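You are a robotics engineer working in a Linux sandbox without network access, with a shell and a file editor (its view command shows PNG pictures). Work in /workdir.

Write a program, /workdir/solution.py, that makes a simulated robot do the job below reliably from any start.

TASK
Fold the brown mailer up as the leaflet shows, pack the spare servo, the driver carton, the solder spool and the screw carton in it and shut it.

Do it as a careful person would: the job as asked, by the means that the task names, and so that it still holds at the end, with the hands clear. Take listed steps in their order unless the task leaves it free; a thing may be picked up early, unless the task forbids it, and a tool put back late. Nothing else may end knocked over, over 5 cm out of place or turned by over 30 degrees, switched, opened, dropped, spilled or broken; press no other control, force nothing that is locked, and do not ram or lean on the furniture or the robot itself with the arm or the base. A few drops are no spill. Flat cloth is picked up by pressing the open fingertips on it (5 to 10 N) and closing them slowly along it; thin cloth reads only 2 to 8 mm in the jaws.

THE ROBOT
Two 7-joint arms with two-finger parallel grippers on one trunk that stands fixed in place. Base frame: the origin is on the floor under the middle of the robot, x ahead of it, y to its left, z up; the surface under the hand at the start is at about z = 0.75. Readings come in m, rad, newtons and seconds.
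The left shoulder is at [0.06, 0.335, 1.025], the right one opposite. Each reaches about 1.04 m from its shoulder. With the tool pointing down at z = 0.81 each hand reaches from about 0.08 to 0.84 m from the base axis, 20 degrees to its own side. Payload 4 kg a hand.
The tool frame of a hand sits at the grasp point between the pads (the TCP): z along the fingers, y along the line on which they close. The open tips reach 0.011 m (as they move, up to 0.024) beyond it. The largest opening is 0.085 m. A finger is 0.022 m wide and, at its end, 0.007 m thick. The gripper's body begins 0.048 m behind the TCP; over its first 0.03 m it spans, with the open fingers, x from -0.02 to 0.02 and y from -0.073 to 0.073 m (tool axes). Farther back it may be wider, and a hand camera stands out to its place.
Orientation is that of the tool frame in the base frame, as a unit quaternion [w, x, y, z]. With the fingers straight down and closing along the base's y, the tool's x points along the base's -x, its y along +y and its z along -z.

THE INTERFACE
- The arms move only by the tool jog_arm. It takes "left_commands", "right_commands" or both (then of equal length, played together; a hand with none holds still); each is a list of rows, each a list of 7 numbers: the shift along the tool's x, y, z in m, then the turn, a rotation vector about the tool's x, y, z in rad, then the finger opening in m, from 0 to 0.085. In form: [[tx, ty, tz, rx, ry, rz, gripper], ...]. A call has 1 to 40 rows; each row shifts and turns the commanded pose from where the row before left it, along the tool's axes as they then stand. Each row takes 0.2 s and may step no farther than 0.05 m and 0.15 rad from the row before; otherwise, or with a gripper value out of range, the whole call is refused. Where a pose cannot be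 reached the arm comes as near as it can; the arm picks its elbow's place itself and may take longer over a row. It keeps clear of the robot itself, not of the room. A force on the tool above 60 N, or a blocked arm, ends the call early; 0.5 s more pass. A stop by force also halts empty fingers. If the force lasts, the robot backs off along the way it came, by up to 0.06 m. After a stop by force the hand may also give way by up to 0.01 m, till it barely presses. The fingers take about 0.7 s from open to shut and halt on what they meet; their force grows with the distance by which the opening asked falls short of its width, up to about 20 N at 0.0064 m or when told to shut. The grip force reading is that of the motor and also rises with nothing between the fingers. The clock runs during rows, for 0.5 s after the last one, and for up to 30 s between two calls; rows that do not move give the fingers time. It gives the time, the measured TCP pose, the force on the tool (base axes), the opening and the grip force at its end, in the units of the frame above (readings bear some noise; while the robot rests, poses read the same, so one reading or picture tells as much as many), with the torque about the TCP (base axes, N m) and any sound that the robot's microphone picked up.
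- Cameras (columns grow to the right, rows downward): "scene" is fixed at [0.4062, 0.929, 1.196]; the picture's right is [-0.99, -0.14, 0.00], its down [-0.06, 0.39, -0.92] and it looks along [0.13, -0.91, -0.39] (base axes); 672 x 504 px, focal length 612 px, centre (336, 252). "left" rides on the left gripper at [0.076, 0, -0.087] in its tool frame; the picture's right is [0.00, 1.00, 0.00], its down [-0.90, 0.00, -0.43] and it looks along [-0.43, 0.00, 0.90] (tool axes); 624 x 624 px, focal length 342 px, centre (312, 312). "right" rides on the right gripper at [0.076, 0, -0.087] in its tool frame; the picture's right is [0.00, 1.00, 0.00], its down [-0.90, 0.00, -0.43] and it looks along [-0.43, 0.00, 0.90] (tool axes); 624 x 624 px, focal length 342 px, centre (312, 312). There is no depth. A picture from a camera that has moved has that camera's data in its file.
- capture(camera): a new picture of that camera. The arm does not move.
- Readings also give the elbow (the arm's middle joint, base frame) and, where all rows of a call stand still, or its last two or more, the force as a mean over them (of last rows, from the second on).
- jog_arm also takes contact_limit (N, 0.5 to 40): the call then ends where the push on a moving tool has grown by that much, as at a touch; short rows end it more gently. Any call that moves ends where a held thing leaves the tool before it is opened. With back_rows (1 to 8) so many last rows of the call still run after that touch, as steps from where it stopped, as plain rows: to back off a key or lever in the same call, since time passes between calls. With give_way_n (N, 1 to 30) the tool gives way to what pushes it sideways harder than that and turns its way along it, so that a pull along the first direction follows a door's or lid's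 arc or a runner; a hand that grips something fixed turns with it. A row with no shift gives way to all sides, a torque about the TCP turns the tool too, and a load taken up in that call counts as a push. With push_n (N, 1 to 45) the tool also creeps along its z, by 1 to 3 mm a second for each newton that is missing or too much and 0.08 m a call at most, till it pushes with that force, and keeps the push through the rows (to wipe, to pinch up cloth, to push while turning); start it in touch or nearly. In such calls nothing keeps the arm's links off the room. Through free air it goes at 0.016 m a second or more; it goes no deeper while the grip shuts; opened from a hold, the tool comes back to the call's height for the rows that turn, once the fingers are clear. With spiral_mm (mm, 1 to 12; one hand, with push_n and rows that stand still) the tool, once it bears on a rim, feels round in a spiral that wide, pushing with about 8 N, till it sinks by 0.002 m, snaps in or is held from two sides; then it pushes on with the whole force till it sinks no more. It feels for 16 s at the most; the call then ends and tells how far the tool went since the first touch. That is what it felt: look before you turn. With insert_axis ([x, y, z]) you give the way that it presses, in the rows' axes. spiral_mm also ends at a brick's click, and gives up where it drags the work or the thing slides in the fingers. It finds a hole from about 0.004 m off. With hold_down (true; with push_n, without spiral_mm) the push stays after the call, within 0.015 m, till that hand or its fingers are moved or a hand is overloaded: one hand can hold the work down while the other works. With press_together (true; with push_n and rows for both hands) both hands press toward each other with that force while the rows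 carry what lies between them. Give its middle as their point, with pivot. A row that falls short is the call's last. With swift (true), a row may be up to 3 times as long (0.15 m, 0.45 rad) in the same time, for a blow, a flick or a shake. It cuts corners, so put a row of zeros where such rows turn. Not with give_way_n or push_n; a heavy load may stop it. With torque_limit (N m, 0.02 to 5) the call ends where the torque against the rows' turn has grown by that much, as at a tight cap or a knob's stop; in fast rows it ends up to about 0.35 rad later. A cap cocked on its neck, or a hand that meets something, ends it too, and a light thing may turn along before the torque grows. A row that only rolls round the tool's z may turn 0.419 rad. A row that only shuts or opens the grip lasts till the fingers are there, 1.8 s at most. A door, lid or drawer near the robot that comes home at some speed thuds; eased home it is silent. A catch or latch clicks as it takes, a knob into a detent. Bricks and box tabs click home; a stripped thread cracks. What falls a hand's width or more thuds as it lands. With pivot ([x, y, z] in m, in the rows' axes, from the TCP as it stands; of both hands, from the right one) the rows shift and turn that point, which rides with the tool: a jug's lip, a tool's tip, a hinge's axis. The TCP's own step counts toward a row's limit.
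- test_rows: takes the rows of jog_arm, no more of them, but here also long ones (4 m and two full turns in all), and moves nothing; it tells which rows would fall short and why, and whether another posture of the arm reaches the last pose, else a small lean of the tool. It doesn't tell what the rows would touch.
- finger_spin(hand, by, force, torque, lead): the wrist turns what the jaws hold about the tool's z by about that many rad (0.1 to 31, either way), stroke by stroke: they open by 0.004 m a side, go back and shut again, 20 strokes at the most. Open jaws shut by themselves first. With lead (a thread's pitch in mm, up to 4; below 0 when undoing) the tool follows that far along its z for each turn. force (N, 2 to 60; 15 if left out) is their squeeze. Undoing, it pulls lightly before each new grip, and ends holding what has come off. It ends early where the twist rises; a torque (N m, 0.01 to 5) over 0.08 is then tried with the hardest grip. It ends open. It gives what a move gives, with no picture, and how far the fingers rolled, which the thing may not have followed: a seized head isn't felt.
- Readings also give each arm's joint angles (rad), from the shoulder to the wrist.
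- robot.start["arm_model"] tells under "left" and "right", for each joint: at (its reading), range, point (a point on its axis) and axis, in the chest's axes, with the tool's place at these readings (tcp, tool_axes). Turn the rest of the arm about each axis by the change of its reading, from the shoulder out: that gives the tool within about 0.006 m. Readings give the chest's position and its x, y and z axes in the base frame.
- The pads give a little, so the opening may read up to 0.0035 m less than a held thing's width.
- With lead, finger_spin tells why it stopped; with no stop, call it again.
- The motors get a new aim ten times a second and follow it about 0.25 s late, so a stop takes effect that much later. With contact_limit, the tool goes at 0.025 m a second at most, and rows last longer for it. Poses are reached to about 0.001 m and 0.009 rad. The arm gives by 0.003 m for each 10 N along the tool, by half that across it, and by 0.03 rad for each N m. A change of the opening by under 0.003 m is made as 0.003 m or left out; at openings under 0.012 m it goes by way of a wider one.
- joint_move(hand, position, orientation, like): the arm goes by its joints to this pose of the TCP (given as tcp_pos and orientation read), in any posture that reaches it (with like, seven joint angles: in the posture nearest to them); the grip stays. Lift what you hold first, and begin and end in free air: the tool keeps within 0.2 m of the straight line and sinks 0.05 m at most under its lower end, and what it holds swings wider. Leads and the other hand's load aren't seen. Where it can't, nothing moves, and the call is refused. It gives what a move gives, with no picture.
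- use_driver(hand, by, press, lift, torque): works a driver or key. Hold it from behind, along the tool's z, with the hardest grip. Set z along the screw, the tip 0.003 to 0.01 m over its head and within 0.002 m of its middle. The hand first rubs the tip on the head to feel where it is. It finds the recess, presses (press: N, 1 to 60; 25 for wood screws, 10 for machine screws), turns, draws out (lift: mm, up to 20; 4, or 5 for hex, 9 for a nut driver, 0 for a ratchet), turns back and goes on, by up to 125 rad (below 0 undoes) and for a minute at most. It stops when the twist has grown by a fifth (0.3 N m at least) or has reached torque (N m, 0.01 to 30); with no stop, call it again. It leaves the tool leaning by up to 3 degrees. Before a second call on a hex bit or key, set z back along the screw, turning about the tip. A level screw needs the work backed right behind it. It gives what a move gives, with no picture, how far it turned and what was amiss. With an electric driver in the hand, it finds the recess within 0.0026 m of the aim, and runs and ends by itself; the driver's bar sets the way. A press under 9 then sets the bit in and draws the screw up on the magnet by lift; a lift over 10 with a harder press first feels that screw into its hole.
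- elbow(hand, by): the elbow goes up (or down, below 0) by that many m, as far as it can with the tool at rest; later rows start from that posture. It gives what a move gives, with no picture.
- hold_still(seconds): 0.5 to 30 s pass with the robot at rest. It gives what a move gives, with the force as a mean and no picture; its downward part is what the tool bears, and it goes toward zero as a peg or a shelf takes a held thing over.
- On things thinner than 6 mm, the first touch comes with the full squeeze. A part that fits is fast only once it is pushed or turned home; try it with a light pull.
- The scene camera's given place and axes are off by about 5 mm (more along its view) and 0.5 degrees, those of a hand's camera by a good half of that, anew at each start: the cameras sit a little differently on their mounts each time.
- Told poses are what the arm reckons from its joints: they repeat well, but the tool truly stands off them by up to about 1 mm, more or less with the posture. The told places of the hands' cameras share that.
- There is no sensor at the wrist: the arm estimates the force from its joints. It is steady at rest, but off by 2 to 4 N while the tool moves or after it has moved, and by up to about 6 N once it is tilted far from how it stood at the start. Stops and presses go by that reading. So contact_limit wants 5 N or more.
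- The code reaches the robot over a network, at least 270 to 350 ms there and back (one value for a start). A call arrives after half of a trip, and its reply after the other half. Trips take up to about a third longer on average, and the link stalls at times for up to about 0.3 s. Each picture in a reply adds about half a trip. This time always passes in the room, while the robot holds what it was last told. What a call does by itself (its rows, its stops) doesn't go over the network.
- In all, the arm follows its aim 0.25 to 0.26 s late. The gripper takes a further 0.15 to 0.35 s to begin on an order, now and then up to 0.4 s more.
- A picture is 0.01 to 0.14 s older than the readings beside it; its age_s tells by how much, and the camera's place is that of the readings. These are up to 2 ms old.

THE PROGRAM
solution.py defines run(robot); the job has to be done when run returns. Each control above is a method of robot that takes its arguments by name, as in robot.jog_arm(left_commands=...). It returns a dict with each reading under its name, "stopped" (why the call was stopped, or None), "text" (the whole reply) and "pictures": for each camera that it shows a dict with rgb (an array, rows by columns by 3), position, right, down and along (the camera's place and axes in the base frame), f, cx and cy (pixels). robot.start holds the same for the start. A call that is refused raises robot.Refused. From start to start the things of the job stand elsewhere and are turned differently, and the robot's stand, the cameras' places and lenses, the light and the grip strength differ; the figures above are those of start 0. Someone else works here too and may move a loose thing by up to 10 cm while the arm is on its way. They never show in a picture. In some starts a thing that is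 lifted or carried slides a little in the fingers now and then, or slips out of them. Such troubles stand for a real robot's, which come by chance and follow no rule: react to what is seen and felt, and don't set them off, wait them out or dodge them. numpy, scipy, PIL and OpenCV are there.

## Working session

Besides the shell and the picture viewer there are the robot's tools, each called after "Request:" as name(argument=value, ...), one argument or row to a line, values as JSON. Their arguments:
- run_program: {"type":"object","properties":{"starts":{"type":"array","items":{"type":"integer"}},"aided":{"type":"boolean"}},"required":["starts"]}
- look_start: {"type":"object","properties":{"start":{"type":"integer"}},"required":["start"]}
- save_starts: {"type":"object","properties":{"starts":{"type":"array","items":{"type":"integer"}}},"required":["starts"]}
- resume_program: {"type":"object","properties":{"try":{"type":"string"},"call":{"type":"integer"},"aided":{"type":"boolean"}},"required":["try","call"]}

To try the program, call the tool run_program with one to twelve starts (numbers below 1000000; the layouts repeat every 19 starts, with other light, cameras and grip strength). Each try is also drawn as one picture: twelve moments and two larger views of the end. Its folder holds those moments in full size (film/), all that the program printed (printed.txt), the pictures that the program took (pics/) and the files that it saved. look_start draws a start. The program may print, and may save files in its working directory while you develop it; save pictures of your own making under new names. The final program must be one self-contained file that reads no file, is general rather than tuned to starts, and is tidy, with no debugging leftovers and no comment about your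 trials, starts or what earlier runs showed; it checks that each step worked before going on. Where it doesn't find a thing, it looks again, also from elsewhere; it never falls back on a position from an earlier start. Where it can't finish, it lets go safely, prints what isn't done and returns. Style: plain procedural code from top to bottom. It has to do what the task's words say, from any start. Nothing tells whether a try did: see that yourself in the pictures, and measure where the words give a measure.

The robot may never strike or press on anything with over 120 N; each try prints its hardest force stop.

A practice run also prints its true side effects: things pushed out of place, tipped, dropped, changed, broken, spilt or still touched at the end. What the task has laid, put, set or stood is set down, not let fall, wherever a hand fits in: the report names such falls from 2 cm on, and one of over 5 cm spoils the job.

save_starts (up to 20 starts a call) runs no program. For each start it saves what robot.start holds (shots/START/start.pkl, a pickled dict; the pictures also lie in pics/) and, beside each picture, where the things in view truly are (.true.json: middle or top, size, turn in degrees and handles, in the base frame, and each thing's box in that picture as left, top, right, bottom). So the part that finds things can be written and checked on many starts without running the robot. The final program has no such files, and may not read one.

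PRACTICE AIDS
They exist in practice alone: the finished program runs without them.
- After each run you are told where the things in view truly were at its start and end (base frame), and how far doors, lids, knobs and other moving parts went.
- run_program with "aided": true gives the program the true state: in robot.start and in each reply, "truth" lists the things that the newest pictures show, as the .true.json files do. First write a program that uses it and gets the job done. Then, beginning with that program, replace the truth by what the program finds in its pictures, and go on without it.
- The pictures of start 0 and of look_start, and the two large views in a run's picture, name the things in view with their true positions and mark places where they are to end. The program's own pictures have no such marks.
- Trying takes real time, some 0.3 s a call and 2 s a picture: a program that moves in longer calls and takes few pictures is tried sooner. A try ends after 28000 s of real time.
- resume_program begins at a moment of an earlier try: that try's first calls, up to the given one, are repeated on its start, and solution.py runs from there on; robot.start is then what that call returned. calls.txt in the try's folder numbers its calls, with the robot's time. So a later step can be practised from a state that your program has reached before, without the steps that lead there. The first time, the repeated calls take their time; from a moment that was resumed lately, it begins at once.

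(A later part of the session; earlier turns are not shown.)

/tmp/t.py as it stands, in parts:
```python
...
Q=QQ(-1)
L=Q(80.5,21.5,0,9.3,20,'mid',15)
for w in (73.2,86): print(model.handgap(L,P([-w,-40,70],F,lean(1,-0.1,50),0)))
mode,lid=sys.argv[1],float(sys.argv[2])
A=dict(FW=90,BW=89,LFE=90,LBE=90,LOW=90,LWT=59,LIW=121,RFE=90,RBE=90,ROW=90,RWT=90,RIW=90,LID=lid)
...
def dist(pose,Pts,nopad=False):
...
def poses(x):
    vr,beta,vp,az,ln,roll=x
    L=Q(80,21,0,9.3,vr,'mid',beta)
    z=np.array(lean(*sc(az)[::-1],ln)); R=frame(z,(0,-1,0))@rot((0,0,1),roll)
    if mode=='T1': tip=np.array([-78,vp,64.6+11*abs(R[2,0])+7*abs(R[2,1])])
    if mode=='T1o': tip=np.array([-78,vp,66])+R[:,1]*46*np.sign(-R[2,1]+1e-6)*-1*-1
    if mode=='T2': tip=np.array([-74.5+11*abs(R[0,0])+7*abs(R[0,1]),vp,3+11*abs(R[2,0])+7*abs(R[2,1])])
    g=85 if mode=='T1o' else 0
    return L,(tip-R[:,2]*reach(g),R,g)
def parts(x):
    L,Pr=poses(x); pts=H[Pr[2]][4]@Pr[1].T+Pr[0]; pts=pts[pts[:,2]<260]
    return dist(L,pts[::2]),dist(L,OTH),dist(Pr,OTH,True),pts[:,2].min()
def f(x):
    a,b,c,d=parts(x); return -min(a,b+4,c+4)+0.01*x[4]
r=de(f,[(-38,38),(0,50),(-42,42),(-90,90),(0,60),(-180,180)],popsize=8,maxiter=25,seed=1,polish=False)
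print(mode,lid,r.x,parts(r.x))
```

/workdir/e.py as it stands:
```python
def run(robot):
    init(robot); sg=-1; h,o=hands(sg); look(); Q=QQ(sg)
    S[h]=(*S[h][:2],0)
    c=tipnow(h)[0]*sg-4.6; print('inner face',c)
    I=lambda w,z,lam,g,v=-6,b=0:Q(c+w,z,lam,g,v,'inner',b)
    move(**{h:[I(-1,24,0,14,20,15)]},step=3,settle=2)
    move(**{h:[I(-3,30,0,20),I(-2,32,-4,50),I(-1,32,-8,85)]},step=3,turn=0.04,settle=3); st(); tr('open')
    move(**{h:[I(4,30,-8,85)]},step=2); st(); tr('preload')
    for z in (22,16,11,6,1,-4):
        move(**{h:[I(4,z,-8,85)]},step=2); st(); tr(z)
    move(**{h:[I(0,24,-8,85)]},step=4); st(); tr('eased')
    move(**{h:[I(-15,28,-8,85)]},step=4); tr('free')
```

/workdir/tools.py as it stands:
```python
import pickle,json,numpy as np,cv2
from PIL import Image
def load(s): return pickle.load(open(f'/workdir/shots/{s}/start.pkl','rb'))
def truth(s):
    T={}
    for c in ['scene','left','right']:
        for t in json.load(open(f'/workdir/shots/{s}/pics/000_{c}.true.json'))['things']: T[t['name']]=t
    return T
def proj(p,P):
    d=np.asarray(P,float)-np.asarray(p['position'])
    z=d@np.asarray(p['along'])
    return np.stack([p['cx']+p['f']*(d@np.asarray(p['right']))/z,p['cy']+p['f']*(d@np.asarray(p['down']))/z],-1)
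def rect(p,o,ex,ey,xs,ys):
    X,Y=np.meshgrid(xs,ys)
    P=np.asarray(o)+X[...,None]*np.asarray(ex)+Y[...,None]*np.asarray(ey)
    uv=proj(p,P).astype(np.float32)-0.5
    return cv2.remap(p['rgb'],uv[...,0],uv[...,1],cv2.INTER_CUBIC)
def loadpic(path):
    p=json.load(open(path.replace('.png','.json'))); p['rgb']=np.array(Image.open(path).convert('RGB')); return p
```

Request:
resume_program(
  try="028_start16",
  call=105,
  aided=true,
)

```text
start 16: the program ran to its end; ended at 251 s after 22 calls; force stops 0; side effects: spares box front is still touched; spares box left inner is still touched; picture: runs/030_start16/film.png
truly, at the start (base frame, m): brown mailer middle [0.416, 0.099, 0.751], turned -96.0 degrees; spare servo middle [0.446, -0.197, 0.766], turned -89.0 degrees; brown mailer inside top [0.42, 0.099, 0.753], turned -96.0 degrees; driver carton middle [0.447, -0.281, 0.764], turned -89.0 degrees; solder spool middle [0.356, -0.198, 0.765], turned -89.0 degrees; screw carton middle [0.357, -0.282, 0.764], turned -89.0 degrees; brown mailer back wall middle [0.499, 0.091, 0.751], turned to -0.0 degrees (shut 90.0, open 0.0); picking board middle [0.401, -0.24, 0.753], turned -89.0 degrees; brown mailer left outer wall middle [0.427, 0.211, 0.751], turned to -0.0 degrees (shut 90.0, open 0.0); brown mailer left back ear middle [0.508, 0.194, 0.751], turned to 0.0 degrees (shut 90.0, open 0.0); brown mailer front wall middle [0.334, 0.108, 0.751], turned to 0.0 degrees (shut 90.0, open 0.0); brown mailer right back ear middle [0.487, -0.012, 0.751], turned to 0.0 degrees (shut 90.0, open 0.0); brown mailer right outer wall middle [0.405, -0.013, 0.751], turned to -0.0 degrees (shut 90.0, open 0.0); brown mailer left wall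 top middle [0.431, 0.243, 0.751], turned to 0.0 degrees (shut 90.0, open 0.0); brown mailer lid middle [0.58, 0.083, 0.751], turned to -0.0 degrees (shut 90.0, open 0.0); brown mailer left front ear middle [0.345, 0.21, 0.751], turned to -0.0 degrees (shut 90.0, open 0.0)
truly, at the end (base frame, m): brown mailer middle [0.349, 0.199, 0.752], turned -88.0 degrees; spare servo middle [0.446, -0.197, 0.766], turned -89.0 degrees; brown mailer inside top [0.353, 0.199, 0.753], turned -88.0 degrees; driver carton middle [0.447, -0.281, 0.764], turned -89.0 degrees; brown mailer left outer wall middle [0.346, 0.284, 0.781], turned to 86.8 degrees (shut 90.0, open 0.0); brown mailer left wall top middle [0.346, 0.284, 0.812], turned to 38.6 degrees (shut 90.0, open 0.0); brown mailer left inner wall middle [0.347, 0.264, 0.793], turned to 106.6 degrees (shut 90.0, open 0.0); brown mailer left front ear middle [0.315, 0.278, 0.779], turned to 89.2 degrees (shut 90.0, open 0.0); brown mailer front wall middle [0.295, 0.197, 0.78], turned to 89.3 degrees (shut 90.0, open 0.0); brown mailer left back ear middle [0.377, 0.281, 0.78], turned to 89.2 degrees (shut 90.0, open 0.0); brown mailer left lid wing middle [0.401, 0.295, 0.863], turned to 0.9 degrees (shut 90.0, open 0.0); brown mailer right outer wall middle [0.354, 0.087, 0.752], turned to 0.7 degrees (shut 90.0, open 0.0); brown mailer back wall middle [0.404, 0.202, 0.781], turned to 88.6 degrees (shut 90.0, open 0.0); brown mailer right wall top middle [0.356, 0.055, 0.752], turned to -0.6 degrees (shut 90.0, open 0.0); brown mailer lid middle [0.405, 0.202, 0.862], turned to 0.5 degrees (shut 90.0, open 0.0); brown mailer right back ear middle [0.418, 0.101, 0.779], turned to -24.1 degrees (shut 90.0, open 0.0)
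truly, parts that move: brown mailer back wall turns from 90 (shut) to 0 (open) degrees: -0 at the start, -0 to 92.6 on the way, 88.6 at the end; brown mailer left outer wall turns from 90 (shut) to 0 (open) degrees: -0 at the start, -0.2 to 90.5 on the way, 86.8 at the end; brown mailer left back ear turns from 90 (shut) to 0 (open) degrees: 0 at the start, 0 to 145.8 on the way, 89.2 at the end; brown mailer front wall turns from 90 (shut) to 0 (open) degrees: 0 at the start, 0 to 89.8 on the way, 89.3 at the end; brown mailer right back ear turns from 90 (shut) to 0 (open) degrees: 0 at the start, -24.2 to 0 on the way, -24.1 at the end; brown mailer right outer wall turns from 90 (shut) to 0 (open) degrees: -0 at the start, -0 to 0.7 on the way, 0.7 at the end; brown mailer left wall top turns from 90 (shut) to 0 (open) degrees: 0 at the start, -0.3 to 56.5 on the way, 38.6 at the end; brown mailer lid turns from 90 (shut) to 0 (open) degrees: -0 at the start, -0 to 0.5 on the way, 0.5 at the end
look box [350. 194. 752.] yaw -88.0 tilt 0 BW=89 FW=90 LBE=90 LFE=90 LIW=123 LLW=1 LOW=90 LWT=56 LID=0 RBE=-24 RIW=1 RWT=-1 TF=4
inner face 75.298107334444
 l: [-113.7   -6.    37.6] F[ 2.9 -1.4 -0.4] g85.2 ey0.45 r: [ 18.4 -54.4   9.8] F[ 6.6 -1.3 22.6] g2.7 ey-0.16
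open box [-2.  -0.9  2. ] yaw -88.0 tilt 0 BW=89 FW=89 LBE=90 LFE=90 LIW=126 LLW=1 LOW=90 LWT=38 LID=0 RBE=-24 RWT=-1
 l: [-116.5   -5.8   36.5] F[ 7.2 -1.5  1.5] g85.2 ey0.46 r: [ 18.2 -54.3   9.8] F[ 6.6 -1.5 23.4] g2.7 ey-0.16
preload box [-3.  -0.9  2. ] yaw -88.0 tilt 0 BW=89 FW=89 LBE=90 LFE=90 LIW=127 LLW=1 LOW=90 LWT=43 LID=0 RBE=-24 RWT=-1
 l: [-118.1   -5.2   29.7] F[ 4.  -0.9  4.7] g85.2 ey0.46 r: [ 18.  -54.3   9.8] F[ 8.  -1.4 25.9] g2.7 ey-0.16
22 box [-3.  -0.9  2. ] yaw -88.0 tilt 0 BW=89 FW=89 LBE=90 LFE=90 LIW=124 LLW=1 LOW=90 LWT=51 LID=0 RBE=-24 RWT=-1
 l: [-118.3   -5.5   22.8] F[ 3.  -0.1  2.7] g85.2 ey0.45 r: [ 18.  -54.5   9.9] F[ 7.4 -1.3 25.2] g2.7 ey-0.16
16 box [-3.  -0.9  2. ] yaw -88.0 tilt 0 BW=89 FW=89 LBE=90 LFE=90 LIW=123 LLW=1 LOW=90 LWT=52 LID=0 RBE=-24 RWT=-1
 l: [-118.8   -6.3   17.6] F[ 2.  -0.3  4. ] g85.2 ey0.45 r: [ 17.8 -54.5   9.9] F[ 7.2 -1.2 25.6] g2.7 ey-0.16
11 box [-3.  -0.9  2. ] yaw -88.0 tilt 0 BW=89 FW=89 LBE=90 LFE=90 LIW=123 LLW=1 LOW=90 LWT=53 LID=0 RBE=-24 RWT=-1
 l: [-118.9   -6.3   12. ] F[ 1.3 -0.2  4.3] g85.2 ey0.45 r: [ 17.7 -54.5   9.9] F[ 7.1 -1.  24.9] g3.3 ey-0.16
6 box [-3.  -0.9  2. ] yaw -88.0 tilt 0 BW=89 FW=89 LBE=90 LFE=90 LIW=123 LLW=1 LOW=90 LWT=54 LID=0 RBE=-24 RWT=-1
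 l: [-117.6   -6.     9.2] F[ 2.7 -1.4  9.5] g85.2 ey0.45 r: [ 17.6 -54.5   9.8] F[ 6.6 -1.1 24.6] g2.7 ey-0.16
1 box [-3.  -0.9  1. ] yaw -88.0 tilt 0 BW=89 FW=89 LBE=90 LFE=90 LIW=121 LLW=1 LOW=90 LWT=54 LID=0 RBE=-24 RWT=-1
 l: [-115.4   -5.8    6.9] F[ 5.7 -0.7 14.5] g86.4 ey0.45 r: [ 17.4 -54.3   9.5] F[ 6.3 -0.7 24.3] g3.3 ey-0.16
-4 box [-4.  -0.9  1. ] yaw -88.0 tilt 0 BW=89 FW=89 LBE=90 LFE=90 LIW=122 LLW=1 LOW=90 LWT=52 LID=0 RBE=-24 RWT=-1
 l: [-115.4   -5.4   29.2] F[ 2.2 -1.7  0.2] g85.2 ey0.45 r: [ 15.6 -54.4   9.3] F[ 5.  -1.5 26. ] g3.3 ey-0.15
eased box [-5.  -0.8  2. ] yaw -88.0 tilt 0 BW=89 FW=90 LBE=90 LFE=90 LIW=124 LLW=1 LOW=90 LWT=42 LID=0 RBE=-24 ROW=1 RWT=-1
free box [-5.  -0.8  2. ] yaw -88.0 tilt 0 BW=89 FW=89 LBE=89 LFE=89 LIW=107 LLW=1 LOW=87 LWT=39 LID=0 RBE=-24 ROW=1 RWT=-1
```

```bash
cd /workdir; python3 - <<'E'
s=open('/tmp/t.py').read()
s=s[:s.index("L=Q(80.5")]+s[s.index("mode,lid="):]
s=s.replace("vr,beta,vp,az,ln,roll=x","vr,beta,vp,az,ln,roll,zr=x").replace("L=Q(80,21,0,9.3,vr,'mid',beta)","L=Q(80,zr,0,9.3,vr,'mid',beta)")
s=s.replace("[(-38,38),(0,50),(-42,42),(-90,90),(0,60),(-180,180)]","[(-38,38),(0,float(sys.argv[3])),(-42,42),(-90,90),(0,50),(-180,180),(10,38)]").replace("print(mode,lid,","print(sys.argv[1:],").replace("parts(r.x))","np.array(parts(r.x)))").replace("maxiter=25","maxiter=30")
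s=s.replace("return dist(L,pts[::2]),dist(L,OTH)","return dist(L,pts[::2]),dist(L,OTH)")
open('/tmp/t.py','w').write(s)
E
(timeout 280 python3 /tmp/t.py T1 0 30; timeout 280 python3 /tmp/t.py T1 0 8) & (timeout 280 python3 /tmp/t.py T1 -35 8; timeout 280 python3 /tmp/t.py T1 -35 20) ; wait
```

```text
['T1', '0', '30'] [ -6.7  26.5  42.   85.6  49.9 -14.   20.7] [40.   4.7  3.3 64.4]
['T1', '-35', '8'] [-32.1   3.2  37.6  72.1  20.7 156.4  30.6] [10.5  7.7  4.8 64.3]
['T1', '0', '8'] [-32.3   2.8  41.9  82.4  50.  177.8  31.2] [40.   7.8  3.  64.4]
['T1', '-35', '20'] [-10.5  19.8  39.9  -7.3  47.1   5.7  36.5] [17.1 13.5 15.7 64. ]
```

```bash
cd /workdir; ls; wc -l lib1.py ops.py e.py model.py tools.py
```

```text
e.py
lib0.py
lib1.py
model.py
ops.py
pics
runs
shots
solution.py
start0
tools.py
v
   99 lib1.py
  239 ops.py
   12 e.py
   94 model.py
   19 tools.py
  463 total
```

```bash
cd /workdir; cat lib1.py; cat e.py
```

```text
import numpy as np, cv2, pickle, re
from scipy.spatial.transform import Rotation as Rot
np.set_printoptions(suppress=True,precision=1,linewidth=200)
S={}
UP=np.array([0,0,1.])
def quatR(q): return Rot.from_quat([q[1],q[2],q[3],q[0]]).as_matrix()
def Rquat(R):
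    q=Rot.from_matrix(R).as_quat(); return [float(q[3]),float(q[0]),float(q[1]),float(q[2])]
def rot(axis,deg): 
    a=np.asarray(axis,float); return Rot.from_rotvec(a/np.linalg.norm(a)*np.radians(deg)).as_matrix()
def frame(z,x):
    z=np.asarray(z,float);z=z/np.linalg.norm(z);x=np.asarray(x,float);x=x-z*(x@z);x/=np.linalg.norm(x)
    return np.column_stack([x,np.cross(z,x),z])
DOWN=frame([0,0,-1],[-1,0,0])
def reach(g): return np.sqrt(57.5**2-(g/2-5.5)**2)-33.4
def init(robot):
    S['robot']=robot; S['r']=robot.start
    for h in ('left','right'):
        S[h]=(*meas(h),min(85,max(0,1000*robot.start[h+'_grip_width'])))
    S['o']=np.zeros(3);S['B']=np.eye(3)
def meas(h):
    return 1000*np.array(S['r'][h+'_tcp_pos']),quatR(S['r'][h+'_orientation'])
def setbox(x,y,yaw,z=750):
    S['o']=np.array([x,y,z],float);S['B']=rot(UP,yaw)
def P(tip,x=(0,-1,0),z=(0,0,-1),g=0):
    "pose from fingertip centre in box frame; x = camera side"
    R=S['B']@frame(z,x)
    return (S['o']+S['B']@np.asarray(tip,float)-R[:,2]*reach(g),R,g)
def tipnow(h):
    p,R=meas(h); return S['B'].T@(p+R[:,2]*reach(1000*S['r'][h+'_grip_width'])-S['o'])
def force(h): return S['B'].T@np.array(S['r'][h+'_ft_force'])
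def split(h,R):
    z=R[:,2]; ax=np.cross([0,0,-1.],z); n=np.linalg.norm(ax)
    sw=ax/max(n,1e-12)*np.arctan2(n,-z[2])
    x=Rot.from_rotvec(-sw).apply(R[:,0]); lo=85 if h=='left' else -85
    return sw,(np.degrees(np.arctan2(x[1],x[0]))-lo)%360+lo
def join(sw,az): return Rot.from_rotvec(sw).as_matrix()@rot(UP,az-180)@DOWN
def angle(h,a,b):
    (s0,a0),(s1,a1)=split(h,a[1]),split(h,b[1])
    if abs(a1-a0)<30: return Rot.from_matrix(a[1].T@b[1]).magnitude()*1.05
    return np.linalg.norm(s1-s0)+np.radians(abs(a1-a0))
def between(h,a,b,t):
    (s0,a0),(s1,a1)=split(h,a[1]),split(h,b[1])
    return (a[0]+(b[0]-a[0])*t,join(s0+(s1-s0)*t,a0+(a1-a0)*t),a[2]+(b[2]-a[2])*t)
def move(left=None,right=None,step=35,turn=0.13,settle=0,**kw):
    paths={h:([w] if isinstance(w,tuple) else list(w)) for h,w in (('left',left),('right',right)) if w is not None}
    m=max(len(w) for w in paths.values())
    seq={h:[S[h]] for h in paths}
    for i in range(m):
        tg={h:w[min(i,len(w)-1)] for h,w in paths.items()}
        n=1
        for h in paths:
            a=seq[h][-1];b=tg[h]
            n=max(n,int(np.ceil(np.linalg.norm(b[0]-a[0])/step-1e-6)),int(np.ceil(angle(h,a,b)/turn-1e-6)))
        for h in paths:
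            a=seq[h][-1]
            seq[h]+=[between(h,a,tg[h],(k+1)/n) for k in range(n)]
    for h in paths: seq[h]+=[seq[h][-1]]*settle
    N=len(next(iter(seq.values())))-1; k=0; again=0
    while k<N:
        cmd={}
        for h in paths:
            q=seq[h][k:k+41]
            cmd[h+'_commands']=[[*map(float,a[1].T@(b[0]-a[0])/1000),*map(float,Rot.from_matrix(a[1].T@b[1]).as_rotvec()),float(np.clip(b[2]/1000,0,0.085))] for a,b in zip(q,q[1:])]
        r=S['r']=S['robot'].jog_arm(**cmd,**kw)
        for h in paths: S[h]=seq[h][min(k+40,N)]
        extra=[l for l in r['text'].split('\n') if not l.startswith(('left_','right_','chest','time','left joints','right joints','hardest','stops so'))]
        if extra and not(r['stopped'] and 'as much as was asked' in r['stopped'] and len(extra)==1): print('   !!',' | '.join(extra)[:300])
        if r['stopped'] or 'out of reach' in r['text']:
            row=re.search(r'row (\d+)',r['text'])
            j=min(N,k+int(row.group(1))) if row else N
            for h in paths: S[h]=(*meas(h),seq[h][j][2])
            if r['stopped'] and 'left the tool' in r['stopped']:
                return move(**{h:seq[h][max(j-1,1):] for h in paths},step=step,turn=turn*1.1,**kw)
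            return r['stopped'] or 'reach'
        k+=40
    return None
def shifted(h,d,g=None):
    p,R,g0=S[h]; return (p+S['B']@np.asarray(d,float),R,g0 if g is None else g)
SHORT=lambda n:''.join(w[0] for w in n.split()[2:]).upper() if n.split()[-1] not in('lid',) else 'LID'
def tr(tag='',cams=('scene',)):
    T={}
    for c in cams:
        r=S['robot'].capture(camera=c)
        for t in r.get('truth',[]): T[t['name']]=t
    m=T.get('brown mailer')
    s=''
    if m: s=f"box {S['B'].T@(1000*np.array(m['centre'])-S['o'])} yaw {m['yaw']} tilt {m['tilt']}"
    print(tag,s,' '.join(f"{SHORT(n)}={t['now']:.0f}" for n,t in sorted(T.items()) if 'now' in t and abs(t['now'])>0.4))
    return T
def st(tag=''):
    print(tag,*[f"{h[0]}: {tipnow(h)} F{force(h)} g{1000*S['r'][h+'_grip_width']:.1f} ey{S['r'][h+'_elbow'][1]:.2f}" for h in ('left','right')])
def truthbox(T=None):
    if T is None: T={t['name']:t for t in S['robot'].start['truth']}
    m=T['brown mailer']; setbox(1000*m['centre'][0],1000*m['centre'][1],m['yaw'])
def hold(h,n=15):
    r=S['r']=S['robot'].jog_arm(**{h+'_commands':[[0,0,0,0,0,0,S[h][2]/1000]]*3},push_n=n,hold_down=True)
    p,R=meas(h); S[h]=(p+R[:,2]*n/2.5,S[h][1],S[h][2])
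    return r
def run(robot):
    init(robot); sg=-1; h,o=hands(sg); look(); Q=QQ(sg)
    S[h]=(*S[h][:2],0)
    c=tipnow(h)[0]*sg-4.6; print('inner face',c)
    I=lambda w,z,lam,g,v=-6,b=0:Q(c+w,z,lam,g,v,'inner',b)
    move(**{h:[I(-1,24,0,14,20,15)]},step=3,settle=2)
    move(**{h:[I(-3,30,0,20),I(-2,32,-4,50),I(-1,32,-8,85)]},step=3,turn=0.04,settle=3); st(); tr('open')
    move(**{h:[I(4,30,-8,85)]},step=2); st(); tr('preload')
    for z in (22,16,11,6,1,-4):
        move(**{h:[I(4,z,-8,85)]},step=2); st(); tr(z)
    move(**{h:[I(0,24,-8,85)]},step=4); st(); tr('eased')
    move(**{h:[I(-15,28,-8,85)]},step=4); tr('free')
```

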